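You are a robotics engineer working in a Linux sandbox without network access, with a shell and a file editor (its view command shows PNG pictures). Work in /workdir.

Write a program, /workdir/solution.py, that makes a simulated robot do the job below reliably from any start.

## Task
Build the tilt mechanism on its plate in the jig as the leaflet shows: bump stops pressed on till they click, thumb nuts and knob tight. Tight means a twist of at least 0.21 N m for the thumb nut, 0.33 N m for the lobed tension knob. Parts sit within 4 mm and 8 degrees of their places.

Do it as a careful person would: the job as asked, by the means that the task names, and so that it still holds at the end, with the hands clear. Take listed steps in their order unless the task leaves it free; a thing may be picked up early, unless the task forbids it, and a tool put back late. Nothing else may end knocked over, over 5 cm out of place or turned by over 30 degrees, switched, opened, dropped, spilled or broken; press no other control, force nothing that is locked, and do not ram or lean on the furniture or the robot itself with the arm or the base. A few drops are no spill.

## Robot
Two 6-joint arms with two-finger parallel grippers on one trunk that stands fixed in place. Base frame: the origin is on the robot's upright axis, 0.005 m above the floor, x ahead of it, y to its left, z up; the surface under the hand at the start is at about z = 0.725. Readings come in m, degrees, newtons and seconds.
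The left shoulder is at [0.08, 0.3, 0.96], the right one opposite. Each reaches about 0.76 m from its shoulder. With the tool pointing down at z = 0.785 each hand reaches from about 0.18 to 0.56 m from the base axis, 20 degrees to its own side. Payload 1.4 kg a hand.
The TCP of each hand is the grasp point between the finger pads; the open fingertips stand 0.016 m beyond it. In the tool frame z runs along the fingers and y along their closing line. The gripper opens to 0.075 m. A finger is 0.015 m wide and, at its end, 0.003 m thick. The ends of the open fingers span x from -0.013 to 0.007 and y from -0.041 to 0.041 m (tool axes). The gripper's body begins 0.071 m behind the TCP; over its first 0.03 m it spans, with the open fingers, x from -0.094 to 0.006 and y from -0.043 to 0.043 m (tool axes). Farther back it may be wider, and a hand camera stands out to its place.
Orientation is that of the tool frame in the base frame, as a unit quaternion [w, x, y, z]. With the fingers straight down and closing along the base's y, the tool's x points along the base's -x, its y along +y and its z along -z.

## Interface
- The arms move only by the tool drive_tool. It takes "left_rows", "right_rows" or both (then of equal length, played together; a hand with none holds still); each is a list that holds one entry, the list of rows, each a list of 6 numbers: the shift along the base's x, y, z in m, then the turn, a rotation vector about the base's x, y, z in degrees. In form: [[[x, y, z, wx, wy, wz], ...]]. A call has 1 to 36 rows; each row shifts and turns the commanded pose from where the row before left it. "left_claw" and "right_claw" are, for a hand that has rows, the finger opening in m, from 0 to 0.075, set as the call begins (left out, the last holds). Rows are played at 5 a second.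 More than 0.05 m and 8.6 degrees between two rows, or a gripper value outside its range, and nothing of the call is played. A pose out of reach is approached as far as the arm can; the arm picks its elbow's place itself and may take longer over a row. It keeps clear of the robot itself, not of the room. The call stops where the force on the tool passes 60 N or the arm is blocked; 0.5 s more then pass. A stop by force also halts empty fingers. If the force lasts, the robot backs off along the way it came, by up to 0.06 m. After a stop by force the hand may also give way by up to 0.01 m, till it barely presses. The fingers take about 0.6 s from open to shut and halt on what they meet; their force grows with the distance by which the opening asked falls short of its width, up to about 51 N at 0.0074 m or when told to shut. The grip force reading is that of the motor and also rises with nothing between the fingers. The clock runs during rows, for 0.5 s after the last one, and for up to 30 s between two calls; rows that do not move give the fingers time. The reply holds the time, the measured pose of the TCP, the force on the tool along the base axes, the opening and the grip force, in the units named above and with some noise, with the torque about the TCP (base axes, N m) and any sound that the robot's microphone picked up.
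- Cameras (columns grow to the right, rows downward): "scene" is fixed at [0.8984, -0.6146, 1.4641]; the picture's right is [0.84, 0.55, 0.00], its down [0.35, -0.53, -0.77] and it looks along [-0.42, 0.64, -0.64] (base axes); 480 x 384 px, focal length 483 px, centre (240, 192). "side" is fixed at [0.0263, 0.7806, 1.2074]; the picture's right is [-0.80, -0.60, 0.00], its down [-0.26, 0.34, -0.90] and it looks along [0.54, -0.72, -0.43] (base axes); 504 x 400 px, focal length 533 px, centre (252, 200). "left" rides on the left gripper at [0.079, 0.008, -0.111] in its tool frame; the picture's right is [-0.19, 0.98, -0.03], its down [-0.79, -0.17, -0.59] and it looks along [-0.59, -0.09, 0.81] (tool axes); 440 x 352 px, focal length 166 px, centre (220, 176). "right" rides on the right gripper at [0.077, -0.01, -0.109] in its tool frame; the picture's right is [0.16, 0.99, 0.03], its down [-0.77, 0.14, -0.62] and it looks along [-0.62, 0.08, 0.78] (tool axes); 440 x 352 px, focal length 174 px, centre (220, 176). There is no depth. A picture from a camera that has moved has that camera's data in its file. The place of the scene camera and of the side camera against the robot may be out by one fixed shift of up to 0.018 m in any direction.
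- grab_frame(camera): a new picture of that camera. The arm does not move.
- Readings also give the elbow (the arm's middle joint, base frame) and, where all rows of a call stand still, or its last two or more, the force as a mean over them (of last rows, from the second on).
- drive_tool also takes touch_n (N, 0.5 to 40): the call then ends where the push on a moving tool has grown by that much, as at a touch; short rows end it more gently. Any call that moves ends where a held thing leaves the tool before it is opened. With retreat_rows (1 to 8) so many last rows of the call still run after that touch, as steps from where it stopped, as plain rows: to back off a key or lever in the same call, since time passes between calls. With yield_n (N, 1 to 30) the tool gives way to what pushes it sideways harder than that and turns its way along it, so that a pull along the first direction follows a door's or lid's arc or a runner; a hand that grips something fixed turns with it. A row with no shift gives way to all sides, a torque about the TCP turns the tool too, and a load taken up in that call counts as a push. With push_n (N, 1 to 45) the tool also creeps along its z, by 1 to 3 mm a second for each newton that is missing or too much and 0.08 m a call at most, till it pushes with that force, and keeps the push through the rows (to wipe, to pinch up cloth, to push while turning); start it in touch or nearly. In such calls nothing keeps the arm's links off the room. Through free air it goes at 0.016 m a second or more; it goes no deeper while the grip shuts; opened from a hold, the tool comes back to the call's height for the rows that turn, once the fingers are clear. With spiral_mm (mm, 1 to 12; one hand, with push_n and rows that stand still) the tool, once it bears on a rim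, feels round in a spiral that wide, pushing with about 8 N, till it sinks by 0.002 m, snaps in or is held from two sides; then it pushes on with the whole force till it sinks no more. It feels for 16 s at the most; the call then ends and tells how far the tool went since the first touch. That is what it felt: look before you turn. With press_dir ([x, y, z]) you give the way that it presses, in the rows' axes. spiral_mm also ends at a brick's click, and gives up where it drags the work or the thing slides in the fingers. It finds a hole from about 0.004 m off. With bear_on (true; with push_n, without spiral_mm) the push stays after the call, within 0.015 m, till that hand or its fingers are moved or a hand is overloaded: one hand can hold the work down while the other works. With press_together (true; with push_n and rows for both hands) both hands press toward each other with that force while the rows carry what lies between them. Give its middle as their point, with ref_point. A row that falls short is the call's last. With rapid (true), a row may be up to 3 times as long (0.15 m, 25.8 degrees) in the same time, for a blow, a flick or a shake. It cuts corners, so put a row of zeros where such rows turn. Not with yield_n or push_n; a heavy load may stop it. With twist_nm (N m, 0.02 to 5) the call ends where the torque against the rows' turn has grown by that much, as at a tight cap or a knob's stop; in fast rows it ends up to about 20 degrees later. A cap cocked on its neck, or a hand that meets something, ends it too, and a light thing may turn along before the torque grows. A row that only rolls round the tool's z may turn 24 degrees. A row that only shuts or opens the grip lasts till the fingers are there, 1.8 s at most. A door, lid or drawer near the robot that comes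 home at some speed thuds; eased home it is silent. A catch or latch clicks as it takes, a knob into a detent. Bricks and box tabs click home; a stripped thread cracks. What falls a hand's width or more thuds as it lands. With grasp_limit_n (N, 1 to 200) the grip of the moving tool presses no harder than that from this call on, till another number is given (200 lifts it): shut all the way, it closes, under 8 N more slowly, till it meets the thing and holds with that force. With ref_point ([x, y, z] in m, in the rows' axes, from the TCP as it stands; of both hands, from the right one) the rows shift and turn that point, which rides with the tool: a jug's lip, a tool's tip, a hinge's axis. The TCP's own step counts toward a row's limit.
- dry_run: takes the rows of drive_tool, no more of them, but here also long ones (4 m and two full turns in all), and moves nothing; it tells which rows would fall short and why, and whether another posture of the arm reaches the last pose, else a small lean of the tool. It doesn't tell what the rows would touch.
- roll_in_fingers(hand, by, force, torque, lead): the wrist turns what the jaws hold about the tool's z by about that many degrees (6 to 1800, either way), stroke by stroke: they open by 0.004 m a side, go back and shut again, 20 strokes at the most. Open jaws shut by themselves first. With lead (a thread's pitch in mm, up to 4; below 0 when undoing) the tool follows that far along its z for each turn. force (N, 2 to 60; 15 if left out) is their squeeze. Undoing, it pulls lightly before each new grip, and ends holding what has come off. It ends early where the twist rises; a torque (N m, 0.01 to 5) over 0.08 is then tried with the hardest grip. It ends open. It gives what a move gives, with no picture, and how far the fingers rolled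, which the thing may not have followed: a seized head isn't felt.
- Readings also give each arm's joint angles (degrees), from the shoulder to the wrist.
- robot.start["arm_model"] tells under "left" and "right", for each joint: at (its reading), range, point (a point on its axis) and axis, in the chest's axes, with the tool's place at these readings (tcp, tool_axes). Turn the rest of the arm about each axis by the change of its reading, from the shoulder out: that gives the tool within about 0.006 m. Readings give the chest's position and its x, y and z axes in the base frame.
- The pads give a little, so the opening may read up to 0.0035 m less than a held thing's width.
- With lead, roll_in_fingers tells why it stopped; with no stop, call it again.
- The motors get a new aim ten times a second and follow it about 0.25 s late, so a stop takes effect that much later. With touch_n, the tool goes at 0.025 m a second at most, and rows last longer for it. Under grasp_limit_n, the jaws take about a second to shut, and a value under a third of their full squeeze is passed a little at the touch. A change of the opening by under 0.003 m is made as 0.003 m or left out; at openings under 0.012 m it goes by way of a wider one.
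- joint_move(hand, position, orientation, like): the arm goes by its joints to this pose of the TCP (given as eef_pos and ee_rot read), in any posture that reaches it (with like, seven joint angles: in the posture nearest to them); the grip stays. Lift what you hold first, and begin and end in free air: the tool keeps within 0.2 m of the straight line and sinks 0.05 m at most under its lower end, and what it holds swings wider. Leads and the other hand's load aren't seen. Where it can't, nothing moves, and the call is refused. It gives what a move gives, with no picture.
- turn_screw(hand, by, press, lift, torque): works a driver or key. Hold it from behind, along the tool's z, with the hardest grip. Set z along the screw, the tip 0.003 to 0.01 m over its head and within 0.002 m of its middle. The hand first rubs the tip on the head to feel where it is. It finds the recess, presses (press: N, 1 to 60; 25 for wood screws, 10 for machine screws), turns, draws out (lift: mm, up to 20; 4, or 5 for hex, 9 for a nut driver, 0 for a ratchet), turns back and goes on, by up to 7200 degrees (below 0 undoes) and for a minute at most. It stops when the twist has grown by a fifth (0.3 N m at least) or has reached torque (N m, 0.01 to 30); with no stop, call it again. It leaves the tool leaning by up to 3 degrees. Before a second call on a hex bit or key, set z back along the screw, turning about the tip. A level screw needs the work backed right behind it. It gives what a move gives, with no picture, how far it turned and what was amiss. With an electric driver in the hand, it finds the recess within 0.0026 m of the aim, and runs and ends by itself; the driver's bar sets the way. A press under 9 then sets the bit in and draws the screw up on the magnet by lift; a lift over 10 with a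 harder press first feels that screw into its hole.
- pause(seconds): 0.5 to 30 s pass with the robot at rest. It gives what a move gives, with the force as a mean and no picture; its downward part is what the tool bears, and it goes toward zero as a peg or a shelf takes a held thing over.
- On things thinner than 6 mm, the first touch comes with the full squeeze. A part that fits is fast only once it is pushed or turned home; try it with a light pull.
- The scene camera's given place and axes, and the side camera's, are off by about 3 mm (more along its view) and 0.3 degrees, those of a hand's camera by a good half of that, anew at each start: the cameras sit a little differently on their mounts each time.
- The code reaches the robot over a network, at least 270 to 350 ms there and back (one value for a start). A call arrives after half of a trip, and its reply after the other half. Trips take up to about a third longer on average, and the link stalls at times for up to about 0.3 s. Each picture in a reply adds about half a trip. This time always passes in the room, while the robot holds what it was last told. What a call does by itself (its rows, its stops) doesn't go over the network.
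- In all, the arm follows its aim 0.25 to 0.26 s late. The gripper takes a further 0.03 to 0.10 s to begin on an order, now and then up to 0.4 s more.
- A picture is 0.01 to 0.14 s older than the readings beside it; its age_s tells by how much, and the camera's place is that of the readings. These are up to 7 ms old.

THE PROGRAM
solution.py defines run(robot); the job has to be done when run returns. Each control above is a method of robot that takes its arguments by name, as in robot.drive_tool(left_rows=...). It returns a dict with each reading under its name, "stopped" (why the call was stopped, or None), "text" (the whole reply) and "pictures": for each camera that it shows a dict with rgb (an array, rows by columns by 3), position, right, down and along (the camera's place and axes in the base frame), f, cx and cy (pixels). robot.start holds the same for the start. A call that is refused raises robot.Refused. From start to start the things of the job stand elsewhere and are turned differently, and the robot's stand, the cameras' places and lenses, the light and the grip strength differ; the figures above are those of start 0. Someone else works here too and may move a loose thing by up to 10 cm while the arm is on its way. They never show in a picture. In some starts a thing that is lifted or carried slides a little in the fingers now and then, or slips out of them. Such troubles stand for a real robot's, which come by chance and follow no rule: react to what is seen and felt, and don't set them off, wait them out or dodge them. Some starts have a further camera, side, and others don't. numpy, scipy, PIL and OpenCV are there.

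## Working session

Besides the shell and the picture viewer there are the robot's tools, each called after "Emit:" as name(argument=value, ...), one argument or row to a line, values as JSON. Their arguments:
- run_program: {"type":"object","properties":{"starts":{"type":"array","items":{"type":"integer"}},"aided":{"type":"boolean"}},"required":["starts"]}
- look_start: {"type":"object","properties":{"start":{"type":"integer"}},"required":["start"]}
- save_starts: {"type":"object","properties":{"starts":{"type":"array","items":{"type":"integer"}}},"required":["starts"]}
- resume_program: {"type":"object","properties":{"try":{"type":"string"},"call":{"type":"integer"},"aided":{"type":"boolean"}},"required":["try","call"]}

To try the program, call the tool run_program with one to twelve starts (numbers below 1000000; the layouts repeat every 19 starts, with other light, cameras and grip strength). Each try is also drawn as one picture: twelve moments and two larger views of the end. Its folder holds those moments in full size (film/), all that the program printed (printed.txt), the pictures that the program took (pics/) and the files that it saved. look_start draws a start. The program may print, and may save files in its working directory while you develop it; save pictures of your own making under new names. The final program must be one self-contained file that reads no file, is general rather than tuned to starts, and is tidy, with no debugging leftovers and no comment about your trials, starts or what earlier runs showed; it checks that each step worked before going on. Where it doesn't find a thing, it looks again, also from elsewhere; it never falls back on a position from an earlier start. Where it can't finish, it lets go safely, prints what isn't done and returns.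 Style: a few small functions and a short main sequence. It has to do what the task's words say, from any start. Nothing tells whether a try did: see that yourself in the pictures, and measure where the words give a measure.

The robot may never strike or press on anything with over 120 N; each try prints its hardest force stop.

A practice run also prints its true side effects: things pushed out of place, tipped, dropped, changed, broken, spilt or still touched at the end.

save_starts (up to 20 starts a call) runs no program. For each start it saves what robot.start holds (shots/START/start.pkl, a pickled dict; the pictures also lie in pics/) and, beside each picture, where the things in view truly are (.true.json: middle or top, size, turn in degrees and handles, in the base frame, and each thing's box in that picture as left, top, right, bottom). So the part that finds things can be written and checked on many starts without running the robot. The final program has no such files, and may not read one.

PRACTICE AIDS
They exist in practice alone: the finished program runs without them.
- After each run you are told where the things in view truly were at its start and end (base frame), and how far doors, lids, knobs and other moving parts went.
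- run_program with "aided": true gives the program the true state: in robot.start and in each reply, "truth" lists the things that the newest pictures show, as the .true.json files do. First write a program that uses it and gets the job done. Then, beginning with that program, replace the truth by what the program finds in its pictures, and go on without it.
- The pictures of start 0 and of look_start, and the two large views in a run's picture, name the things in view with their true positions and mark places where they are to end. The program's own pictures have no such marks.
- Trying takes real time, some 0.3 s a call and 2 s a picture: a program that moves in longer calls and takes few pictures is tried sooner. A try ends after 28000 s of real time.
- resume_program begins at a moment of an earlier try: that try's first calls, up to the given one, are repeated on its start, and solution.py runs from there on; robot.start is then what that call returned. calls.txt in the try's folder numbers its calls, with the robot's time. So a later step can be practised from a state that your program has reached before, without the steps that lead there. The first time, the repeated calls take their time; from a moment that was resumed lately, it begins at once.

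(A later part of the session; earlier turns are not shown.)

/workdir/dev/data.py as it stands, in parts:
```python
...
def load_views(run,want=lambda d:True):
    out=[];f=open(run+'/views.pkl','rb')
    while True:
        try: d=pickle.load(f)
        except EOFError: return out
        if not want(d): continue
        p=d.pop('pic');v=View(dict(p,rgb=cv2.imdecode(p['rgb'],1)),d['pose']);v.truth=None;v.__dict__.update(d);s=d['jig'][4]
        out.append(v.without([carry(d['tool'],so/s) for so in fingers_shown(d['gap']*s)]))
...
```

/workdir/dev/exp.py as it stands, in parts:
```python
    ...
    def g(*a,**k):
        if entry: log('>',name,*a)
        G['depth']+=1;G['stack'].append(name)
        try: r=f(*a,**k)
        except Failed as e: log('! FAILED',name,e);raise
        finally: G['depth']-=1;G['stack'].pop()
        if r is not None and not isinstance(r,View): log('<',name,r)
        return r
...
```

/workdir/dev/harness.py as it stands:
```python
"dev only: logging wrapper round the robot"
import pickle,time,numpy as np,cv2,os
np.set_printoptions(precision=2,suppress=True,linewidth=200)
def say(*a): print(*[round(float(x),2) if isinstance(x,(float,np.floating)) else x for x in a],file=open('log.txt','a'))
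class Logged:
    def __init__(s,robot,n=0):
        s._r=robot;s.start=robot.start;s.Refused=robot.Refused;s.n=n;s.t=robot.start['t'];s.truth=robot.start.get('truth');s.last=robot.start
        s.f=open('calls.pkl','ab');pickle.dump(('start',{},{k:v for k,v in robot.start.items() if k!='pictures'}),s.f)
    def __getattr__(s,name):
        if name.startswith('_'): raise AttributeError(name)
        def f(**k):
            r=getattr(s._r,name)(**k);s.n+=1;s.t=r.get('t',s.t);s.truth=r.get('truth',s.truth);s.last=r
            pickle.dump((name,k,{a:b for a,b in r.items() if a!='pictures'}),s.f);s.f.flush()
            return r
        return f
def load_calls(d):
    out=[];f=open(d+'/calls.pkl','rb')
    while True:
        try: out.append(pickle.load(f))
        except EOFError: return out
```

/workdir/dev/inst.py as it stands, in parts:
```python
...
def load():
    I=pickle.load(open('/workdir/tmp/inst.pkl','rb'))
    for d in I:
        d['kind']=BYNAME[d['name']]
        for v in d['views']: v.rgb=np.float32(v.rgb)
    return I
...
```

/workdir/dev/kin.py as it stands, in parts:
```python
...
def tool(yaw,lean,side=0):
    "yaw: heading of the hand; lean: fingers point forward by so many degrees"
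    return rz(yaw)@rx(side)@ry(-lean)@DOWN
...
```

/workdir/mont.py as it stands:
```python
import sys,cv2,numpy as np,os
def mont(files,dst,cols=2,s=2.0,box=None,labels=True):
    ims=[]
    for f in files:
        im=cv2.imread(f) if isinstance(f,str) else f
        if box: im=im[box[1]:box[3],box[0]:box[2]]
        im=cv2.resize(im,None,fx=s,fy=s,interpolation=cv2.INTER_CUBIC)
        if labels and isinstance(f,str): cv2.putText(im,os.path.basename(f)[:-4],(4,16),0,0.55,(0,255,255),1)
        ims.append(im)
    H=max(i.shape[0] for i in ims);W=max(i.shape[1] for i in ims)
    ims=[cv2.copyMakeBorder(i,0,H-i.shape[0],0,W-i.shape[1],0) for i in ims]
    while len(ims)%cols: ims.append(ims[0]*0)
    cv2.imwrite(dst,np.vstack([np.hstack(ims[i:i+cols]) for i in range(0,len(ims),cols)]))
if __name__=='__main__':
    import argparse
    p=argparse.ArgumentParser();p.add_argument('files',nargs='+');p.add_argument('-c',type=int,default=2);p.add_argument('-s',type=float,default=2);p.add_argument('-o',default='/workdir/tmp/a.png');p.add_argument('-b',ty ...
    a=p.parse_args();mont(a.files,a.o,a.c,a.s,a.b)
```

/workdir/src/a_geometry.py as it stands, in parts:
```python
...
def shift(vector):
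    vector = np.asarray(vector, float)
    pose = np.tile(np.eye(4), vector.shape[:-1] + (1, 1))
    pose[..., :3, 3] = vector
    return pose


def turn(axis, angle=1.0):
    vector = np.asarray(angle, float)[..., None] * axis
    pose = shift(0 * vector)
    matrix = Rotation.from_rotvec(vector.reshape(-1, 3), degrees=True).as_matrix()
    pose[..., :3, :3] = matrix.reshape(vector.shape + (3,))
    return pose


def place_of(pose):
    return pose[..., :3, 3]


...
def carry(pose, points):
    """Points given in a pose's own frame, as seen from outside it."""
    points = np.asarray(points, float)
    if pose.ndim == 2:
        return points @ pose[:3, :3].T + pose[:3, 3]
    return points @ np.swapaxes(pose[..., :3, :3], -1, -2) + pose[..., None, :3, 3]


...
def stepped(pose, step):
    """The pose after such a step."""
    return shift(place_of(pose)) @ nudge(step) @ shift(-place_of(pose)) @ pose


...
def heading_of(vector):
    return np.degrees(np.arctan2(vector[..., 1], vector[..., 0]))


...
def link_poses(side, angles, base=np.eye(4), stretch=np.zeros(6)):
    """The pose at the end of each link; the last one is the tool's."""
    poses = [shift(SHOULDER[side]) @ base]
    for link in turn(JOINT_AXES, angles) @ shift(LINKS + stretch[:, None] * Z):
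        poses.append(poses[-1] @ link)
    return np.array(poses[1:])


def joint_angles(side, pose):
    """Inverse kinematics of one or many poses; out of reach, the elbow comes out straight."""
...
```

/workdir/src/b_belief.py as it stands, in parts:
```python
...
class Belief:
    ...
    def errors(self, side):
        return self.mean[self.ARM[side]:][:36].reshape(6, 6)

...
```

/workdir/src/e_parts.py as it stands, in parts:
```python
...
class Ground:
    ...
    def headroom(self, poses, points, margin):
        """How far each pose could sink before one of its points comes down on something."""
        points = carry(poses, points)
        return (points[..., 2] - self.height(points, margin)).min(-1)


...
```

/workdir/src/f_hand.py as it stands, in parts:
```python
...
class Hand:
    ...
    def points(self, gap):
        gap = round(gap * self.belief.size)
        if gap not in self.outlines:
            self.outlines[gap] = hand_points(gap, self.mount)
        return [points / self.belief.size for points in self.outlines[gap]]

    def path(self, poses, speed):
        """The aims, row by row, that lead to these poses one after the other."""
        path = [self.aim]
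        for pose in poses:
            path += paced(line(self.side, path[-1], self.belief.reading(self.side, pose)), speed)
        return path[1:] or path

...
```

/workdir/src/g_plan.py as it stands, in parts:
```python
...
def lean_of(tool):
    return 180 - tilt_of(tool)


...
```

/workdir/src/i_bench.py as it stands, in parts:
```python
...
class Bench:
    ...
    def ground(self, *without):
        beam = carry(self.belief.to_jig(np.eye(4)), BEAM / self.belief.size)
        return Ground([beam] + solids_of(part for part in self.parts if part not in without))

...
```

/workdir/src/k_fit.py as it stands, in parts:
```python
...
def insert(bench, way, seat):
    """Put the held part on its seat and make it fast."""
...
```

View /workdir/runs/015_start1/film.png

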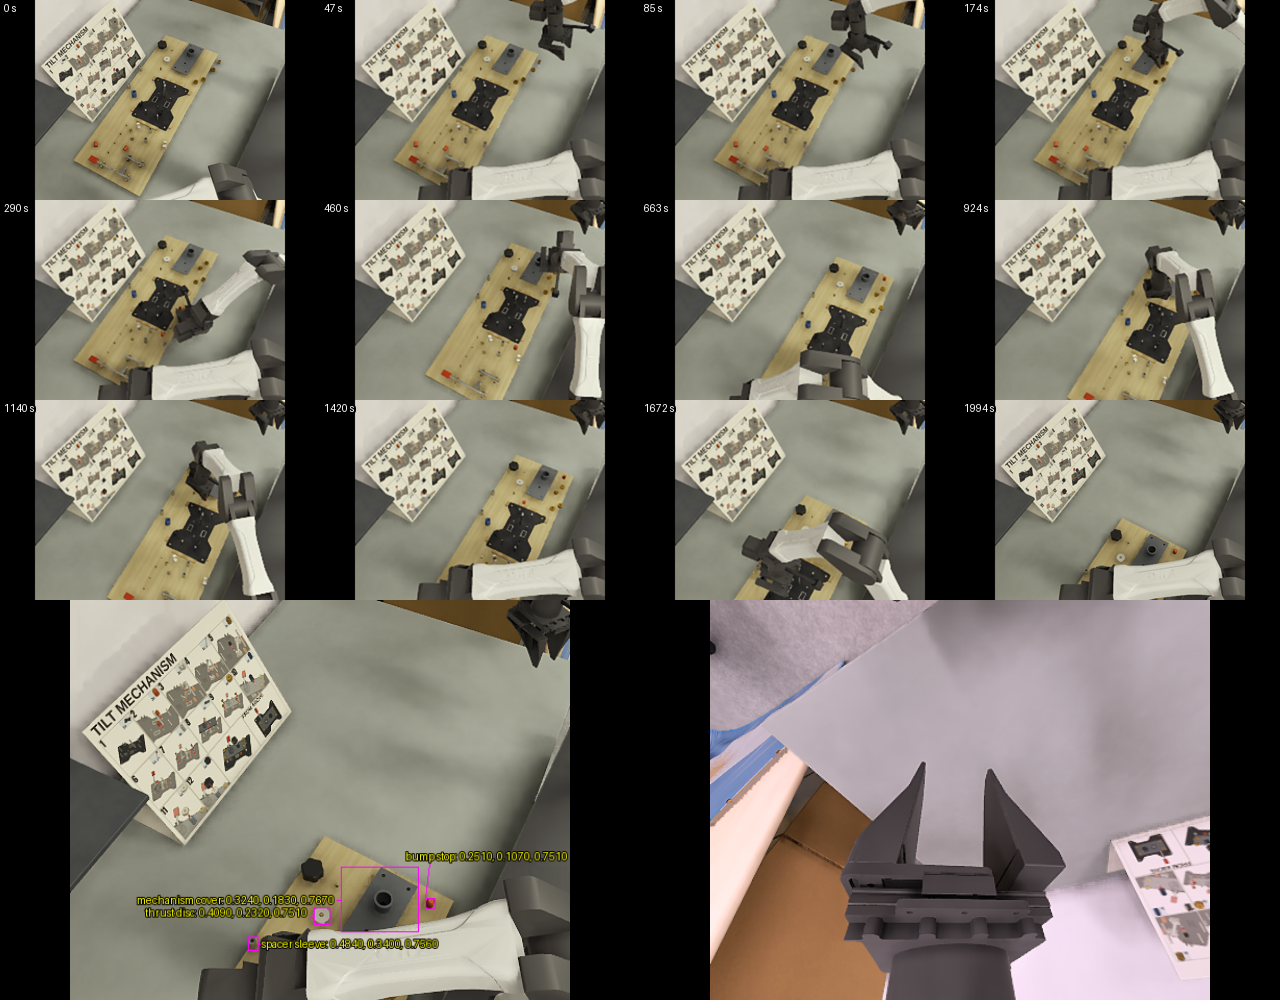

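```bash
cd /workdir && cat > tmp/cr1.py <<'EOF'
import sys;sys.path.insert(0,'/workdir/dev')
from exp import *
B,n,_=pickle.load(open('runs/015_start1/ck_pulled.pkl','rb'))
c=load_calls('runs/015_start1');h=B.hands[1]
o=h.order;g=B.ground()
pts=np.concatenate(h.points(80))
print(h.droop,B.belief.errors('right')[1],h.gap)
for r in c[226][1]['right_rows'][0]:
    o=stepped(o,np.array(r)*[1e3,1e3,1e3,1,1,1]);q=joint_angles('right',o);t=B.belief.tool('right',link_poses('right',q-h.droop)[-1])
    print(place_of(t).round(),round(lean_of(t)),round(heading_of(t[:3,1])-90),q.round(),g.headroom(t,pts,14).round(),g.headroom(t,pts,1).round())
print(c[226][2]['text'])
EOF
python3 tmp/cr1.py; dev/lg 015_start1 226 229; grep -E "err \[ *-?[0-9]{2}|err \[[^]]* -?[0-9]{2}\." runs/015_start1/log.txt | cut -c1-150 | head -30
```

```text
[-0.03 -0.02  0.2  -0.12 -0.21 -0.1 ] [ 0.74  0.21  0.02 -0.02  2.12 -1.39] 79.72605798638212
[-165. -445.  200.] 0 -32 [-31.   6. 109.  65.  -2.  -1.] 167.0 186.0
[-154. -441.  197.] 0 -27 [-28.   8. 108.  64.  -2.  -3.] 176.0 192.0
[-137. -433.  192.] 0 -19 [-25.  10. 107.  64.  -2.  -7.] 175.0 175.0
[-120. -424.  187.] 0 -12 [-21.  12. 106.  63.  -2. -11.] 157.0 170.0
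[-104. -413.  182.] 0 -5 [-17.  14. 104.  62.  -2. -14.] 143.0 149.0
[ -87. -401.  177.] 0 3 [-14.  17. 102.  62.  -2. -18.] 138.0 138.0
[ -71. -386.  172.] 0 10 [-10.  19. 101.  61.  -2. -22.] 133.0 154.0
[ -55. -370.  166.] 0 17 [ -6.  21.  99.  61.  -2. -25.] 136.0 149.0
[ -40. -353.  161.] 0 24 [ -3.  23.  97.  60.  -2. -29.] 122.0 131.0
[ -26. -334.  156.] 0 32 [  1.  25.  95.  60.  -2. -33.] 123.0 123.0
[ -13. -313.  151.] 0 39 [  5.  27.  93.  60.  -2. -36.] 92.0 117.0
[  -2. -290.  145.] 0 46 [  8.  29.  91.  60.  -2. -40.] 87.0 112.0
[   8. -266.  140.] 0 54 [ 12.  32.  89.  60.  -2. -43.] 107.0 107.0
[  17. -241.  135.] 0 61 [ 16.  34.  87.  60.  -3. -47.] 101.0 101.0
[  23. -214.  129.] 0 68 [ 19.  36.  85.  60.  -3. -51.] 96.0 96.0
[  28. -186.  124.] 0 76 [ 23.  38.  83.  60.  -3. -54.] 90.0 106.0
[  31. -157.  118.] 0 83 [ 27.  40.  80.  60.  -3. -58.] 76.0 101.0
[  31. -127.  113.] 0 -270 [ 30.  42.  78.  60.  -3. -62.] 62.0 88.0
[ 29. -97. 107.] 0 -262 [ 34.  44.  76.  61.  -3. -65.] 48.0 80.0
[ 24. -66. 101.] 0 -255 [ 38.  46.  74.  61.  -3. -69.] 37.0 74.0
[ 17. -35.  95.] 0 -248 [ 41.  48.  71.  61.  -3. -73.] 64.0 71.0
[ 8. -4. 89.] 0 -241 [ 45.  49.  69.  62.  -3. -76.] 58.0 58.0
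[-5. 27. 83.] 0 -233 [ 49.  51.  67.  62.  -3. -80.] 37.0 56.0
[-20.  57.  77.] 0 -226 [ 52.  53.  64.  62.  -3. -84.] 14.0 56.0
[-37.  87.  71.] 0 -219 [ 56.  55.  62.  63.  -3. -87.] 36.0 47.0
[-58. 115.  65.] 0 -211 [ 60.  57.  60.  63.  -3. -91.] 18.0 18.0
[-73. 133.  61.] 0 -206 [ 62.  58.  58.  64.  -4. -93.] 37.0 37.0
[-76. 147.  66.] 1 -204 [ 63.  58.  57.  63.  -4. -95.] 41.0 44.0
[-84. 139.  53.] 1 -204 [ 63.  59.  58.  64.  -3. -94.] 30.0 30.0
[-78. 145.  64.] 1 -204 [ 63.  58.  57.  63.  -4. -95.] 39.0 42.0
[-82. 140.  55.] 1 -204 [ 63.  59.  58.  64.  -3. -94.] 32.0 32.0
[-79. 144.  61.] 0 -204 [ 63.  59.  57.  64.  -4. -95.] 37.0 37.0
[-81. 142.  58.] 0 -204 [ 63.  59.  57.  64.  -4. -95.] 34.0 34.0
[-80. 142.  59.] 0 -204 [ 63.  59.  57.  64.  -4. -95.] 35.0 35.0
t: 474.4
left_eef_pos: [0.2738, 0.432, 0.9285]
left_ee_rot: [0.005, -0.243, 0.97, 0.02]
left_force: [1.1, 1.2, -0.3]
left_ft_torque: [-0.01, 0.03, 0.0]
left_gripper_width: 0.0749
left_grip_force: 0.2
left_joint angles: [-30.0, 5.2, 0.0, 110.8, 62.8, 92.1, -1.9]
left_elbow: [0.098, 0.3217, 1.223]
right_eef_pos: [0.3591, 0.0783, 0.842]
right_ee_rot: [0.047, 0.972, -0.222, 0.064]
right_force: [7.6, -5.0, 12.4]
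right_ft_torque: [-0.25, 0.14, 0.1]
right_gripper_width: 0.0235
right_grip_force: 2.6
right_joint angles: [59.8, 55.4, 0.0, 56.8, 70.9, 98.6, -94.2]
right_elbow: [0.1792, -0.095, 1.1101]
right joints allow a turn about the tool's z of: [50.0, -20.0]
chest position: [-0.0, -0.0002, 0.9601]
chest axes: [[1.0, 0.0, 0.0], [0.0, 1.0, 0.0002], [0.0, -0.0002, 1.0]]
 226 474 r glide 34r [-36.8 87.6 106.7] err [43.5 -54.7 47.7 -8.8 -8.5 -3.4] F [8 -5 12] gap 25.0 
 227 474 look 0 [-0.58 0.5 0.1 0.02 0 0.28]
 227 474 < locate (0.01 [-82.3 141.2 0.1] t0.7)
 227 474 ! FAILED find_under the bump stop is not where it was
 227 474 ! FAILED take the bump stop is not where it was
 227 474 < move_part True
 227 474 > survey 
 155   329    r go 12r [-20.6 -35.   71.7] err [32.4  0.6  2.7  1.3 -5.9 -1.4] F [ 9.  2. -4.] gap 7.5  
 157   333    r go 11r [-55.  -38.2  71. ] err [30.8 -2.2  2.   1.2 -5.  -2. ] F [ 9.  2. -5.] gap 7.5  
 159   337    r go 12r [-55.9 -34.8  70.5] err [28.6 -2.5  1.4  1.2 -4.8 -2.4] F [ 7.  2. -5.] gap 7.5  
 161   340    r go 10r [-45.9 -34.3  71. ] err [27.  -2.6  2.   0.9 -4.7 -2. ] F [ 8.  1. -5.] gap 7.5  
 226   474    r glide 34r [-36.8  87.6 106.7] err [ 43.5 -54.7  47.7  -8.8  -8.5  -3.4] F [ 8. -5. 12.] gap 25.0  
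 309   670    r glide 16r [ -78.6 -223.2   47. ] err [  2.    8.8 -12.5   2.4   0.2   1. ] F [ 0. -1. -1.] gap 40.1  
 410   900     l press6/0 7r [ 28.  -26.4  21.3] err [ -1.6   6.1 -10.7   1.5   0.6  -0.1] F [ 8. -8. -2.] gap 14.0 part [ 28.2 -25.4   1.7] t1.6  
 411   902     l press10/0 9r [ 26.  -26.9  20.8] err [ -3.5   5.5 -11.3   1.2   0.7   0.2] F [ 1.  0. -0.] gap 14.0 part [ 26.2 -26.    1.2] t1.4  
 416   916     l press6/3 23r [ 27.9 -26.   21.8] err [ -1.7   6.4 -10.3   1.6   0.7   0.3] F [ 7. -8. -1.] gap 14.0 part [ 28.1 -25.    2.2] t1.7  
 417   918     l press10/0 9r [ 25.6 -25.4  21.4] err [ -4.    7.1 -10.7   1.6   0.9   0. ] F [-4.  3. -2.] gap 14.0 part [ 25.7 -24.4   1.8] t1.9  
 423   934     l press6/6 23r [ 26.9 -26.5  20.5] err [ -2.6   6.  -11.6   1.4   0.6  -0.1] F [-0. -0.  0.] gap 14.0 part [ 27.1 -25.5   0.9] t1.5  
 429   946     l press6/0 7r [ 27.9 -25.9  20.3] err [ -2.    6.5 -11.4   1.5   0.4   0.1] F [-2.  3. -0.] gap 14.0 part [ 28.3 -25.    1. ] t1.6  
 430   948     l press10/0 9r [ 26.7 -25.6  20.7] err [ -3.3   6.8 -10.9   1.5   0.7   0.1] F [-2.  3.  0.] gap 14.0 part [ 27.  -24.6   1.5] t1.7  
 434   960     l press6/3 23r [ 26.5 -26.3  20.9] err [ -3.4   5.1 -10.9   1.4   0.7  -0.1] F [ 7. -7. -1.] gap 14.0 part [ 26.8 -25.4   1.6] t1.6  
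 441   979     l press6/6 23r [ 27.6 -25.7  19.8] err [ -2.3   5.7 -12.    1.4   0.6   0.1] F [-2.  3. -0.] gap 14.0 part [ 28.  -24.8   0.5] t1.5  
 442   981     l press10/0 9r [ 27.  -24.8  20.2] err [ -3.    6.6 -11.5   1.4   0.9   0.2] F [-2.  2. -0.] gap 14.0 part [ 27.2 -23.9   1. ] t1.7  
 448   993     l press6/0 7r [ 26.2 -25.3  20.5] err [ -3.8   6.  -12.7   1.7   0.4  -0. ] F [-7.  7.  0.] gap 14.0 part [ 26.5 -24.3  -0.2] t1.7  
 449   995     l press10/0 9r [ 27.7 -25.7  22. ] err [ -2.3   5.6 -11.2   1.4   0.5   0.1] F [ 7. -7. -3.] gap 14.0 part [ 28.  -24.8   1.2] t1.5  
 454  1009     l press10/0 9r [ 25.7 -24.9  22.5] err [ -4.3   6.5 -10.8   1.6   0.8   0.1] F [-2.  2.  1.] gap 14.0 part [ 25.9 -23.9   1.7] t1.8  
 458  1021     l press6/6 23r [ 26.6 -25.   19.9] err [ -3.4   6.3 -13.3   1.6   0.4  -0. ] F [-0.  0. -1.] gap 14.0 part [ 26.9 -24.1  -0.8] t1.6  
 459  1023     l press10/0 9r [ 25.7 -25.1  20. ] err [ -4.3   6.2 -13.3   1.4   0.9  -0. ] F [-1.  1. -2.] gap 14.0 part [ 25.9 -24.3  -0.8] t1.7  
 465  1034     l press6/0 7r [ 24.1 -26.3  21.4] err [ -4.2   5.7 -10.4   1.6   0.8  -0. ] F [-6.  5. -1.] gap 14.0 part [ 24.6 -25.3   2.1] t1.8  
 466  1037     l press10/0 9r [ 24.6 -25.   21.2] err [ -3.7   7.  -10.6   1.5   1.   -0. ] F [-8.  8.  1.] gap 14.0 part [ 25.  -23.9   1.8] t1.8  
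 472  1053     l press6/3 23r [ 25.2 -26.2  20.4] err [ -3.    5.8 -11.5   1.5   0.5  -0. ] F [ 5. -6. -0.] gap 14.0 part [ 25.8 -25.2   1. ] t1.6  
 479  1072     l press6/6 23r [ 27.2 -24.4  21.3] err [ -2.5   7.1 -10.6   1.7   0.6   0.1] F [-2.  2. -0.] gap 14.0 part [ 27.8 -23.3   1.9] t1.8  
 502  1127     l press6/0 7r [ 26.8 -26.6  22.3] err [ -2.8   5.2 -11.7   1.4   0.6   0. ] F [-1.  0.  0.] gap 13.8 part [ 27.  -26.2   0.8] t1.6  
 503  1130     l press10/0 9r [ 28.6 -27.2  23.8] err [ -1.    4.7 -10.2   1.2   0.4   0.2] F [  9. -10.  -2.] gap 13.8 part [ 28.8 -26.8   2.3] t1.3 
 509  1146     l press6/3 23r [ 28.1 -26.6  21.6] err [ -2.    5.3 -12.3   1.3   0.4   0.3] F [  9. -11.  -2.] gap 13.8 part [ 28.3 -26.2   0.2] t1.4 
 516  1165     l press6/6 23r [ 26.2 -27.4  22.2] err [ -3.9   5.  -11.8   1.3   0.7   0.1] F [ 3. -3. -0.] gap 13.8 part [ 26.4 -27.    0.7] t1.5  
 517  1168     l press10/0 9r [ 26.6 -26.3  21. ] err [ -3.5   6.1 -13.    1.1   0.5   0.1] F [  9. -10.  -0.] gap 13.8 part [ 26.8 -26.   -0.5] t1.2 
```

```bash
cd /workdir && cat dev/data.py; cat > tmp/j1.py <<'EOF'
import sys;sys.path.insert(0,'/workdir/dev')
from data import *
V=load_views('runs/015_start1',lambda d:220<d['n']<420)
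for v in V:
    t=[x for x in v.truth or [] if x['name']=='thrust disc']
    e=carry(shift(v.jig[:3])@turn(Z,v.jig[3]),np.array([90.6,-234,10])*v.jig[4])
    print(v.n,v.side[0],v.agree,v.jig[[0,1,3]].round(),(e-1e3*np.array(t[0]['middle'])).round() if t else '',end=' | ')
EOF
python3 tmp/j1.py | sed -E 's/ +/ /g; s/\. / /g; s/\.\]/]/g'
```

```text
import os;os.environ['OMP_NUM_THREADS']=os.environ['OPENBLAS_NUM_THREADS']='1'
import sys,glob,pickle;sys.path[:0]=['/workdir/src','/workdir/dev','/workdir']
from h_find import *
from harness import load_calls
from mont import mont
import util
np.set_printoptions(precision=2,suppress=True,linewidth=200)
KINDS=EASIEST_FIRST;BYNAME={k.name:k for k in KINDS};COUNT={k:sum(s.kind is k for s in SEATS) for k in KINDS}
def load_views(run,want=lambda d:True):
    out=[];f=open(run+'/views.pkl','rb')
    while True:
        try: d=pickle.load(f)
        except EOFError: return out
        if not want(d): continue
        p=d.pop('pic');v=View(dict(p,rgb=cv2.imdecode(p['rgb'],1)),d['pose']);v.truth=None;v.__dict__.update(d);s=d['jig'][4]
        out.append(v.without([carry(d['tool'],so/s) for so in fingers_shown(d['gap']*s)]))
def things(views):
    "distinct true things seen in these views, latest first"
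    out=[]
    for v in views[::-1]:
        for t in v.truth or []:
            if not any(t['name']==o['name'] and norm(np.subtract(t['centre'],o['centre']))<.012 for o in out): out.append(t)
    return out
LEVER_MID=np.array([29,353.3,19.5])
def true_frame(T,s):
    N={t['name']:t for t in T};lv=N['height lever rod'];c=1e3*np.array(lv['centre']);yaw=(lv['yaw']+90+90)%180-90
    if 'thrust disc' in N:
        y=heading_of(c-1e3*np.array(N['thrust disc']['centre']))-heading_of(LEVER_MID-[92,-235,0])
        if abs(y-yaw)<1.2: yaw=y
    return shift(c)@turn(Z,yaw)@shift(-LEVER_MID*s)
def true_parts(views):
    T=things(views);s=views[-1].jig[4];J=true_frame(T,s)
    return [dict(t,mid=carry(inv(J),1e3*np.array(t['centre']))/s,yawj=t['yaw']-turn_of(J)[2]) for t in T]
def crop(v,p,half=30,K=4,flip=True,marks=()):
    c=v.project(np.asarray(p,float));M=np.float32([[K,0,(half-c[0])*K],[0,K,(half-c[1])*K]])
    im=cv2.warpAffine(np.uint8(v.rgb[...,::-1]),M,(2*half*K,)*2,flags=cv2.INTER_CUBIC)
    for pts,col in marks:
        for q in (v.project(pts)-c+half)*K: cv2.circle(im,tuple((q*8).round().astype(int)),4,col,-1,cv2.LINE_AA,3)
    return im[::-1,::-1].copy() if flip else im
def label(im,t): cv2.putText(im,str(t),(2,11),0,.4,(0,0,0),3);cv2.putText(im,str(t),(2,11),0,.4,(0,255,255));return im
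def balance(V):
    for side in('left','right'):
        P=plan_points(np.arange(-230,-150,10.),np.arange(-400,400,10.),TABLE).reshape(-1,3)
        w=np.median(np.concatenate([sample(v.rgb,v.project(P))[v.shows(v.project(P))&(v.depth(P)>30)] for v in V if v.side==side]),0)
        for v in V:
            if v.side==side: v.hand=type('H',(),dict(white=w))
    return V
STARTS=[0,3,4,5,7,8,9,10,13,14,16,18]Traceback (most recent call last):
  File "/workdir/tmp/j1.py", line 7, in <module>
    print(v.n,v.side[0],v.agree,v.jig[[0,1,3]].round(),(e-1e3*np.array(t[0]['middle'])).round() if t else '',end=' | ')
                                                                       ~~~~^^^^^^^^^^
KeyError: 'middle'
```

```bash
cd /workdir && sed -i "s/'middle'/'centre'/" tmp/j1.py; python3 tmp/j1.py | sed -E 's/ +/ /g; s/\. / /g; s/\.\]/]/g'; python3 - <<'EOF'
import sys;sys.path.insert(0,'/workdir/dev')
from data import *
V=load_views('runs/015_start2',lambda d:1030<d['n']<1036)
for t in V[-1].truth: print(t)
EOF
```

```text
222 l 160 [402 -0 4] [ 0 -1 1] | 224 l 50 [402 -0 4] [ 0 -1 1] | 227 r 0 [402 -0 4] [ 54 -98 1] | 229 r 80 [357 -29 3] [ 7 -127 1] | 231 r 11 [357 -29 3] [ 7 -127 1] | 233 r 66 [357 -29 3] [ 8 -127 1] | 235 r 0 [357 -29 3] [ 7 -127 1] | 237 r 40 [357 -29 3] [ 8 -127 1] | 239 r 55 [357 -29 3] [ 8 -127 1] | 241 r 84 [357 -29 3] [ 8 -128 1] | 243 r 16 [357 -29 3] [ 8 -128 1] | 245 r 23 [357 -29 3] [ 8 -128 1] | 247 r 59 [357 -29 3] [ 8 -128 1] | 249 r 70 [357 -29 3] [ 8 -127 1] | 251 r 74 [357 -29 3] [ 8 -128 1] | 253 r 59 [357 -29 3] [ 8 -128 1] | 256 l 73 [357 -29 3] [ 8 -127 1] | 258 l 45 [357 -29 3] [ 8 -127 1] | 260 l 0 [357 -29 3] [ 8 -127 1] | 262 l 0 [357 -29 3] [ 8 -127 1] | 264 l 87 [357 -29 3] [ 8 -127 1] | 266 l 70 [357 -29 3] [ 8 -128 1] | 268 l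 64 [357 -29 3] [ 8 -128 1] | 270 l 0 [357 -29 3] [ 8 -128 1] | 272 l 25 [357 -29 3] [ 8 -128 1] | 274 l 74 [357 -29 3] [ 8 -128 1] | 276 l 74 [357 -29 3] [ 8 -127 1] | 278 l 88 [357 -29 3] [ 8 -127 1] | 280 l 79 [357 -29 3] [ 8 -127 1] | 282 l 13 [357 -29 3] [ 8 -127 1] | 284 l 62 [357 -29 3] [ 8 -127 1] | 286 l 44 [357 -29 3] [ 8 -127 1] | 289 r 0 [357 -29 3] [ 8 -127 1] | 292 l 34 [357 -29 3] [ 8 -127 1] | 294 l 16 [357 -29 3] [ 8 -127 1] | 296 l 66 [357 -29 3] [ 8 -127 1] | 298 l 16 [357 -29 3] [ 17 -99 1] | 301 l 21 [357 -29 3] [ 17 -99 1] | 303 l 76 [345 -29 4] [ 5 -100 1] | 305 l 54 [345 -25 4] [ 6 -95 1] | 307 l 22 [345 -25 4] [ 6 -95 1] | 310 r 97 [346 -25 4] [ 7 -95 1] | 312 r 78 [347 -57 4] [ 7 -127 1] | 314 r 44 [347 -57 4] [ 8 -127 1] | 316 r 19 [347 -57 4] [ 8 -127 1] | 318 r 0 [347 -57 4] [ 8 -127 1] | 320 r 90 [347 -57 4] [ 8 -127 1] | 322 r 59 [347 -57 4] [ 8 -127 1] | 324 r 73 [348 -58 4] [ 8 -128 1] | 326 r 0 [348 -58 4] [ 8 -128 1] | 328 r 27 [348 -58 4] [ 8 -128 1] | 330 r 49 [348 -58 4] [ 8 -128 1] | 332 r 61 [347 -58 4] [ 8 -128 1] | 334 r 83 [347 -58 4] [ 8 -128 1] | 336 r 51 [347 -58 4] [ 8 -128 1] | 339 l 60 [347 -58 4] [ 8 -128 1] | 341 l 54 [347 -57 4] [ 8 -127 1] | 343 l 0 [347 -57 4] [ 8 -127 1] | 345 l 19 [347 -57 4] [ 8 -127 1] | 347 l 73 [347 -57 4] [ 8 -127 1] | 349 l 64 [347 -57 4] [ 8 -127 1] | 351 l 67 [347 -57 4] [ 8 -127 1] | 353 l 0 [347 -57 4] [ 8 -127 1] | 355 l 27 [347 -57 4] [ 8 -127 1] | 357 l 62 [347 -57 4] [ 8 -127 1] | 359 l 60 [347 -57 4] [ 8 -127 1] | 361 l 70 [347 -57 4] [ 8 -127 1] | 363 l 41 [347 -57 4] [ 8 -127 1] | 365 l 57 [347 -57 4] [ 8 -127 1] | 367 l 63 [347 -57 4] [ 8 -127 1] | 370 r 0 [347 -57 4] [ 8 -127 1] | 373 l 34 [347 -57 4] [ 8 -127 1] | 375 l 61 [347 -57 4] [ 8 -127 1] | 378 r 55 [347 -57 4] [ 8 -127 1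] | 380 r 54 [347 -57 4] [ 8 -127 1] | 383 l 32 [347 -57 4] [ 8 -127 1] | 386 r 84 [347 -57 4] [ 8 -127 1] | 389 l 24 [347 -57 4] [ 8 -127 1] | 391 l 43 [347 -57 4] [ 8 -127 1] | 393 l 69 [347 -57 4] [ 8 -127 1] | 395 l 44 [347 -57 4] [ 8 -127 1] | 397 l 44 [347 -57 4] [ 9 -127 1] | 399 l 37 [347 -57 4] [ 9 -127 1] | 402 l 38 [347 -57 4] [ 9 -127 1] | 405 l 36 [354 -56 4] [ 9 -118 1] | {'name': 'saddle bush', 'centre': [0.414, -0.006, 0.765], 'size': [0.024, 0.012, 0.022], 'yaw': -77.0, 'tilt': 0, 'foot_top_z': [0.754, 0.776]}
{'name': 'saddle bush', 'centre': [0.356, -0.018, 0.765], 'size': [0.024, 0.012, 0.022], 'yaw': -77.0, 'tilt': 1, 'foot_top_z': [0.754, 0.777]}
{'name': 'pivot pin', 'centre': [0.387, -0.011, 0.769], 'size': [0.014, 0.083, 0.014], 'yaw': 102.0, 'tilt': 9, 'foot_top_z': [0.761, 0.777]}
{'name': 'small spring', 'centre': [0.379, 0.016, 0.762], 'size': [0.013, 0.013, 0.015], 'yaw': 80.0, 'tilt': 0, 'foot_top_z': [0.754, 0.769]}
{'name': 'height lever rod', 'centre': [0.423, 0.037, 0.771], 'size': [0.045, 0.184, 0.014], 'yaw': -78.0, 'tilt': 0, 'foot_top_z': [0.764, 0.778]}
{'name': 'spacer sleeve', 'centre': [0.394, 0.075, 0.769], 'size': [0.014, 0.014, 0.03], 'yaw': -54.0, 'tilt': 0, 'foot_top_z': [0.754, 0.784]}
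{'name': 'spacer sleeve', 'centre': [0.43, -0.088, 0.769], 'size': [0.014, 0.014, 0.03], 'yaw': 13.0, 'tilt': 0, 'foot_top_z': [0.754, 0.784]}
{'name': 'spacer sleeve', 'centre': [0.34, 0.063, 0.769], 'size': [0.014, 0.014, 0.03], 'yaw': 89.0, 'tilt': 0, 'foot_top_z': [0.754, 0.784]}
{'name': 'spacer sleeve', 'centre': [0.376, -0.099, 0.769], 'size': [0.014, 0.014, 0.03], 'yaw': 151.0, 'tilt': 0, 'foot_top_z': [0.754, 0.784]}
{'name': 'mechanism cover', 'centre': [0.385, -0.011, 0.799], 'size': [0.197, 0.083, 0.03], 'yaw': -78.0, 'tilt': 0, 'foot_top_z': [0.784, 0.814]}
{'name': 'tension spring', 'centre': [0.392, -0.046, 0.808], 'size': [0.023, 0.023, 0.04], 'yaw': -153.0, 'tilt': 0, 'foot_top_z': [0.788, 0.827]}
{'name': 'thrust disc', 'centre': [0.393, -0.047, 0.831], 'size': [0.032, 0.032, 0.008], 'yaw': 133.0, 'tilt': 0, 'foot_top_z': [0.827, 0.835]}
{'name': 'bump stop', 'centre': [0.422, -0.04, 0.765], 'size': [0.016, 0.016, 0.021], 'yaw': 129.0, 'tilt': 0, 'foot_top_z': [0.754, 0.775]}
{'name': 'bump stop', 'centre': [0.364, -0.053, 0.765], 'size': [0.016, 0.016, 0.021], 'yaw': 88.0, 'tilt': 0, 'foot_top_z': [0.754, 0.775]}
{'name': 'thumb nut', 'centre': [0.43, -0.087, 0.794], 'size': [0.022, 0.022, 0.013], 'yaw': 120.0, 'tilt': 0, 'foot_top_z': [0.788, 0.801]}
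{'name': 'thumb nut', 'centre': [0.34, 0.064, 0.794], 'size': [0.022, 0.022, 0.013], 'yaw': 39.0, 'tilt': 0, 'foot_top_z': [0.788, 0.801]}
```

```bash
cd /workdir && cat > dev/tw <<'EOF'
#!/usr/bin/env python3
"tw GLOB [word]: threads: * twist stop, numbers = Tz*100, () = small steps"
import sys,re,glob
for d in sorted(glob.glob('/workdir/runs/'+sys.argv[1])):
    on=False
    for l in open(d+'/log.txt'):
        w=l.replace('[',' ').replace(']',' ').split()
        if len(w)<4: continue
        if '> start_thread' in l and ''.join(sys.argv[2:]) in l: print('\n'+d.split('start')[-1],w[0],w[4][0],w[6],end=': ');on=1
        if not on: continue
        tz=lambda:'%d'%round(100*float(w[w.index('Tz')+1]))
        if on==1 and 'part' in w and w[3][:4] in('star','pres'): print(w[3][0]+w[w.index('part')+3],end=' ')
        if '> tighten' in l: on=2;print('T',end=' ')
        if on==2 and w[3]=='tighten' and w[2]!='>': print(tz()+'*'*('stopped' in l),end=' ')
        if '> feels_tight' in l: on=3;print('(',end='')
        if on==3 and w[3]=='go': print(tz(),end=' ')
        if '< feels_tight' in l: on=2;print(')',end=' ')
        if 'crack' in l: print('CRACK',end=' ')
        if 'FITTED' in l: print('=>',re.sub(' +',' ',l[l.index('seen'):].strip()),end='');on=0
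print()
EOF
dev/tw '015_*' | cut -c1-330; grep -h "twist_nm" runs/015_start2/log.txt | grep stopped | head -2
```

```text
12 680 l nut: p41.6 s40.8 T 6 3 4 3 2 11 5 7 -5* (31 36 52 ) => seen 0.55 [ 1.2 1.5 -0.4 4.5 -3.5 0.7]
12 761 r nut: p44.2 s42.9 T 6 6 9 -8 7 6 3 -3 -7* (40 37 53 ) => seen 0.56 [ 0.5 -0.1 1.8 0.7 0.1 0. ]
12 841 r nut: p43.2 s42.9 T 6 6 4 -1 6 0 1 0 5 6 2 2 13 -10* (35 32 40 ) => seen 0.64 [-0.5 0.1 -0.5 0.5 0.7 3.8]
12 935 r nut: p42.7 s42.5 s54.6 p39.5 s39.3 T 7 5 -2 3 6 2 6 2 3 5 3 9 6 -1 0 6 6 7 8 7 -1 2 7 -5* (44 51 ) => seen 0.60 [ 0.6 0.3 -1. 2.2 -3.8 -1.2]
12 1146 r knob: p95.2 s93.6 T 13 8 10 6 10 2 10 5 7 4 7 11 10 1* (66 ) => seen 0.82 [-0.8 0.5 0.3 -0.5 0.3 13.7]
13 687 l nut: p41.5 s40.8 T 5 2 4 2 3 2 -10* (42 40 50 ) => seen 0.62 [ 0.9 -0.4 0.2 -2.7 -2.6 0.5]
13 761 r nut: p42.2 s41. T 5 4 10 5 1 1 9 8 8 2 9 5 8 7 7 4 7 -4 4 6 7 8 10 7 11 -1 -5* (33 50 ) => seen 0.56 [ 0.2 -0.3 2.1 -1.6 2.7 -2.1]
13 915 r nut: p42.7 s42.2 T 7 3 7 1 9 11 6 8 6 10 8 -9* (31 48 ) => seen 0.54 [ 0.1 0.3 -0.9 0.6 -0.5 2.8]
13 1000 r nut: p46.6 s47.1 s57.6 p43.2 s42.8 T -2 5 2 4 5 7 8 3 5 3 5 -3 2 9 3 6 2 7 7 7 5 8 -4* (47 ) => seen 0.61 [ 0.5 0. -1.2 0.6 -3.4 0.4]
2 519 l nut: p43.2 s42.3 T 2 3 8 -5 6 1 8 0 15 -5* (26 36 42 ) => seen 0.42 [ 0.4 0.6 -1. -0.5 -1.5 1.7]
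2 602 r nut: p43.8 s42.9 T 8 8 5 3 7 2 4 6 6 -7* (28 31 41 ) => seen 0.58 [ 0.5 -0.1 1.4 0.4 0.1 -1.9]
2 686 r nut: p44.6 s43.5 T 8 3 2 8 3 1 5 5 3 2 6 7 18 -4* (35 40 46 ) => seen 0.49 [ 0.5 0.4 -1.1 0.3 -1.2 -0.5]
2 779 r nut: p43.2 s42.7 T 2 6 3 6 7 4 8 7 4 11 5 5 3 8 2 -5 3 6 2 8 -7* (44 46 ) => seen 0.58 [ 0.8 0. -1. -0.4 -0.1 2. ]
2 966 r knob: p92.1 s91.1 T 9 5 9 6 3 1 4 6 2 11 -7* (59 ) => seen 0.78 [-0.8 1. -0.1 0.4 0.3 14.6]
33 325 l nut: p47. s46.7 s54.5 p44.4 s43.7 T 6 5 -4 9 2 6 2 2 7 -4* (22 39 40 ) => seen 0.56 [ 0.2 -0.3 0.9 0.8 -1.2 0.6]
33 477 r knob: p93.2 s92.2 T 5 -1 0 5 4 -1 7 9 3 -6* (41 57 51 ) => seen 0.32 [ 2. -0.6 1.2 -5.7 -4.1 -4. ]
34 322 l nut: p42.4 s41.6 T 7 4 5 8 5 2 -4* (28 18 3 10 40 37 32 ) => seen 0.40 [ 0.3 0.9 1. 2.8 -2.2 2.3]
34 465 r knob: p92.4 s90.5 T 5 2 11 3 10 3 8 3 13 10 -7* (56 68 ) => seen 0.77 [-0.8 0.4 0.7 0.1 1.1 16.6]
35 519 l nut: p43.1 s42.4 T 7 3 0 5 7 8 9 -9* (27 44 38 ) => seen 0.54 [ 0.3 0.7 -0.2 3.5 -2.1 2.5]
35 670 r knob: p91.8 s90.6 T 16 11 10 7 11 8 6 0 4 -2* (52 47 58 ) => seen 0.30 [ 0.3 0.7 -3.2 -5.6 -0.9 1.1]
36 402 l nut: p41.6 s40.3 T 7 5 -1 9 4 1 23 (22 17 38 45 ) => seen 0.44 [ 0.7 1.5 -0.9 6.6 -2.1 -5.4]
36 551 r knob: p96.6 s96.5 s104.3 p90.5 s89.4 T 7 10 8 4 5 3 3 4 33 -17* (38 47 44 68 ) => seen 0.77 [ -1. 0.8 -1.7 -0.3 -0.9 -20.7]
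5 582 l nut: p43.9 s42.8 T 2 6 0 3 7 4 4 -23* (46 ) => seen 0.50 [ 0.3 2.2 -1.7 7.9 -1.8 -0.1]
5 656 l nut: p42.5 s41.3 T 8 -1 6 8 5 7 7 -6* (42 43 62 ) => seen 0.56 [ 1. 1.1 -0.6 7.4 -4.2 3.1]
5 735 r nut: p43.8 s42.7 T 8 8 1 8 0 2 3 8 4 3 1 3 -4* (29 37 51 ) => seen 0.47 [ 0.1 0. -0.7 2.3 -1.4 4.5]
5 829 r nut: p46.4 s46.2 s55.7 p43.1 s42.6 T 1 6 0 2 3 6 4 8 6 9 -2 4 7 7 3 -1 8 3 9 4 0 1 5 2* (27 44 43 ) => seen 0.63 [ 0.5 -0.1 -0.8 -0.1 -5.4 -6.3]
5 1061 r knob: p91.2 s90.7 s99.5 p91. s90.4 s100.4 p90.5 s90.1 s98.4 p90.9 s89.9 s99.2 p91.4 s89.5 s99.2 p90.4 s89.5 s98.8 p91.3 s88.9 s98.9 p90. s89. s97.1 p90.1 s88.7 s98.7 p89.8 s88.8 s97.3 p89.7 s88.7 s98. p89.4 s88.6 s96.8 
5 1189 r knob: p91. s89.7 s98.2 p90.5 s89.6 s98.9 p90.3 s89.2 s99.1 p90.1 s89.5 s99. p91.8 s89.5 s100.5 p90.2 s89.2 s98. p90.6 s89.9 s99.9 p90.4 s89.4 s97.7 p90.2 s89.7 s98.7 p89.7 s88.5 s97.5 p89. s88.5 s97.6 p89.4 s88.4 s98.3 
5 1318 r knob: p90.1 s89.3 s97.7 p90.3 s89.7 s97.8 p90.5 s89.2 s99.2 p91. s89.7 s99.8 p90.6 s89.7 s100.8 p90.4 s89.6 s99.5 p90.7 s89.2 s99. p91.7 s89.3 s99.5 p90.8 s89.2 s99.6 p89.7 s89.1 s97.1 p90.2 s88.9 s97.4 p90.1 s88.6 s97. 
5 1456 r knob: p90.5 s89.6 s99.1 p90.6 s89.2 s99.7 p90.1 s89.2 s98.4 p90.7 s90.1 s101.7 p91.5 s90. s101.2 p90.2 s89.4 s98.7 p91.9 s89.5 s101. p90.1 s89.4 s98.2 p90.2 s89.4 s97.5 p91.4 s89.2 s99.1 p90. s89.1 s98.4 p91.6 s89.4 s101.3 
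5 1597 r knob: p90.2 s89.1 s98.4 p90.2 s89.4 s96.2 p90.2 s89.7 s96.7 p90.9 s89.6 s98.6 p98.3 => seen',s,step_between(seat.pose,p).round(1))
 578  1346     l tighten 34r [27.5 87.3 61.1] err [  -0.5   -0.7    1.1   -0.1   -0.1 -147.3] F [ 0. -1.  2.] gap 20.3 Tz -0.05 {'twist_nm': 0.25} stopped in row 5 (left hand): the torque grew by the amount asked; the commanded pose is now the measured one
 664  1625     r tighten 33r [-27.7  87.9  60.3] err [  0.3  -0.1   0.3  -0.1   0.4 148.6] F [1. 1. 2.] gap 20.5 Tz -0.07 {'twist_nm': 0.25} stopped in row 13 (right hand): the torque grew by the amount asked; the commanded pose is now the measured one
```

```bash
cd /workdir && cat dev/cr; dev/lg 015_start5 1035 1072 "glide|go |land" ; grep "found knob" runs/015_start5/log.txt;  M=1 dev/cr 015_start5 h 70 2 $(grep -E "^ *(10[3-6][0-9]) .* look" runs/015_start5/log.txt | awk '{print $1}' | tail -n +2 | tr '\n' ' ')
```

```text
#!/usr/bin/env python3
"cr RUN x,y,z half K n1 n2 ... : crops round a jig point (or 'h' = held part / tool tip), with model marks if M=1"
import sys;sys.path.insert(0,'/workdir/dev')
from data import *
run,p,half,K=sys.argv[1:5];ns=[]
for a in sys.argv[5:]:
    ns+=list(range(int(a.split('-')[0]),int(a.split('-')[-1])+1))
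V=load_views('/workdir/runs/'+run,lambda d:d['n'] in ns);ims=[]
for v in V:
    P=carry(v.tool,[0,0,14]) if p=='h' else np.array(eval(p),float)
    marks=[]
    if os.environ.get('M'):
        for n,pose,fit in v.parts: marks.append((BYNAME[n].shape.edges(pose[None],v)[1],(0,255,0) if fit else (0,255,255)))
        marks.append((JIG_OUTLINE[0],(255,0,255)))
    ims.append(label(crop(v,P,int(half),int(K),marks=marks),'%d %s'%(v.n,v.tag.split('/')[-1])))
mont(ims,'/workdir/tmp/a.png',min(len(ims),max(1,1500//(2*int(half)*int(K)))),1)
1035 2630 look 201 [0.38 0.23 -0.02 -0.06 0.05 0.02]
1035 2630 < move_part True
1035 2630 FITTED Seat(thrust disc [0 -32 78]) seen 0.29 [1 -1.2 1.5 -3.7 -0.6 0.1]
1035 2630 > fit Seat(tension knob [0 -32 86])
1035 2630 > move_part knob[335.3 -199.8 9.4] t90 h-171 s0.76 Seat(tension knob [0 -32 86])
1035 2630 < plan (Way(right c2.8 w48 at[325 -202 14] lean52 hd9 ->[-65 -261 0] t2) False)
1035 2630 > take Way(right c2.8 w48 at[325 -202 14] lean52 hd9 ->[-65 -261 0] t2) knob[335.3 -199.8 9.4] t90 h-171 s0.76
1037 2638 look 0 [0 0 0 0 0 0]
1037 2638 < locate (0.78 [353.7 -195.1 9.6] t91.2)
1039 2642 look 0 [0 0 0 0 0 0]
1043 2648 look 0 [0 0 0 0 0 -0]
1043 2648 hold moved [0.4 0 -0.2 0 -0.1 0.1]
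1044 2652 > set_aside Way(right c2.8 w48 at[325 -202 14] lean52 hd9 ->[-65 -261 0] t2)
1046 2658 look 83 [0.76 -1.16 0.29 0 -0.18 0.12]
1046 2658 hold moved [0.2 0.1 0.1 -0.1 -0.3 0.3]
1053 2670 look 78 [0.61 -1.49 0 0.07 -0.04 0.05]
1053 2670 < locate (0.69 [-63.6 -263.9 -0.5] t1.3)
1053 2670 < move_part True
1053 2670 > move_part knob[-63.5 -263.6 15.5] t1 h126 s0.69 Seat(tension knob [0 -32 86])
1053 2670 < plan (Way(right c0.2 w48 at[-63 -263 28] lean-1 hd-24 ->[0 -32 86] t0) True)
1053 2670 > take Way(right c0.2 w48 at[-63 -263 28] lean-1 hd-24 ->[0 -32 86] t0) knob[-63.5 -263.6 15.5] t1 h126 s0.69
1055 2674 look 88 [-0.47 -0.21 0.14 0.04 0.03 -0.06]
1055 2674 < locate (0.73 [-65.9 -263.3 -0.7] t0.4)
1057 2678 look 70 [-0.23 -0.28 0.34 0.01 -0.07 0]
1060 2683 look 76 [0.16 -0.36 0.17 0.01 0 -0.06]
1060 2683 hold moved [0.5 -0.1 0.3 0.1 0.8 0.1]
1061 2686 > insert Way(right c0.2 w48 at[-63 -263 28] lean-1 hd-24 ->[0 -32 86] t0) Seat(tension knob [0 -32 86])
1061 2686 > start_thread right Seat(tension knob [0 -32 86]) 
1063 2694 look 149 [0.03 0.77 0.53 -0.01 -0.01 0.04]
1063 2694 hold moved [-1.2 0.2 1.5 -0.1 -1.6 0]
1067 2704 r press5/0 7r [-3.2 -33.8 127] err [-3.7 -1.6 -6.3 -0.6 1.5 -0.2] F [-4 -5 -1] gap 44.4 Tz 0.05 part [-4.6 -34 91.2] t1.6 
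1068 2710 r start_thread 27r [5.5 -32.7 126.6] err [6 -0.8 0.5 0.1 -1.1 0.1] F [8 5 4] gap 44.4 Tz 0.05 part [6.7 -32.7 90.7] t1.1 
1071 2720 r start_thread 26r [1.6 -31.6 135.4] err [1.2 0.5 -1.6 -0.1 0.1 -0.4] F [-4 -2 -1] gap 44.4 Tz -0.07 part [1.1 -31.6 99.5] t0.1 
  54    84   found knob[ 222.6 -270.1   10. ] t89 h-178 s0.76
 208   428   found knob[ 335.3 -199.8    9.4] t90 h-171 s0.76
```

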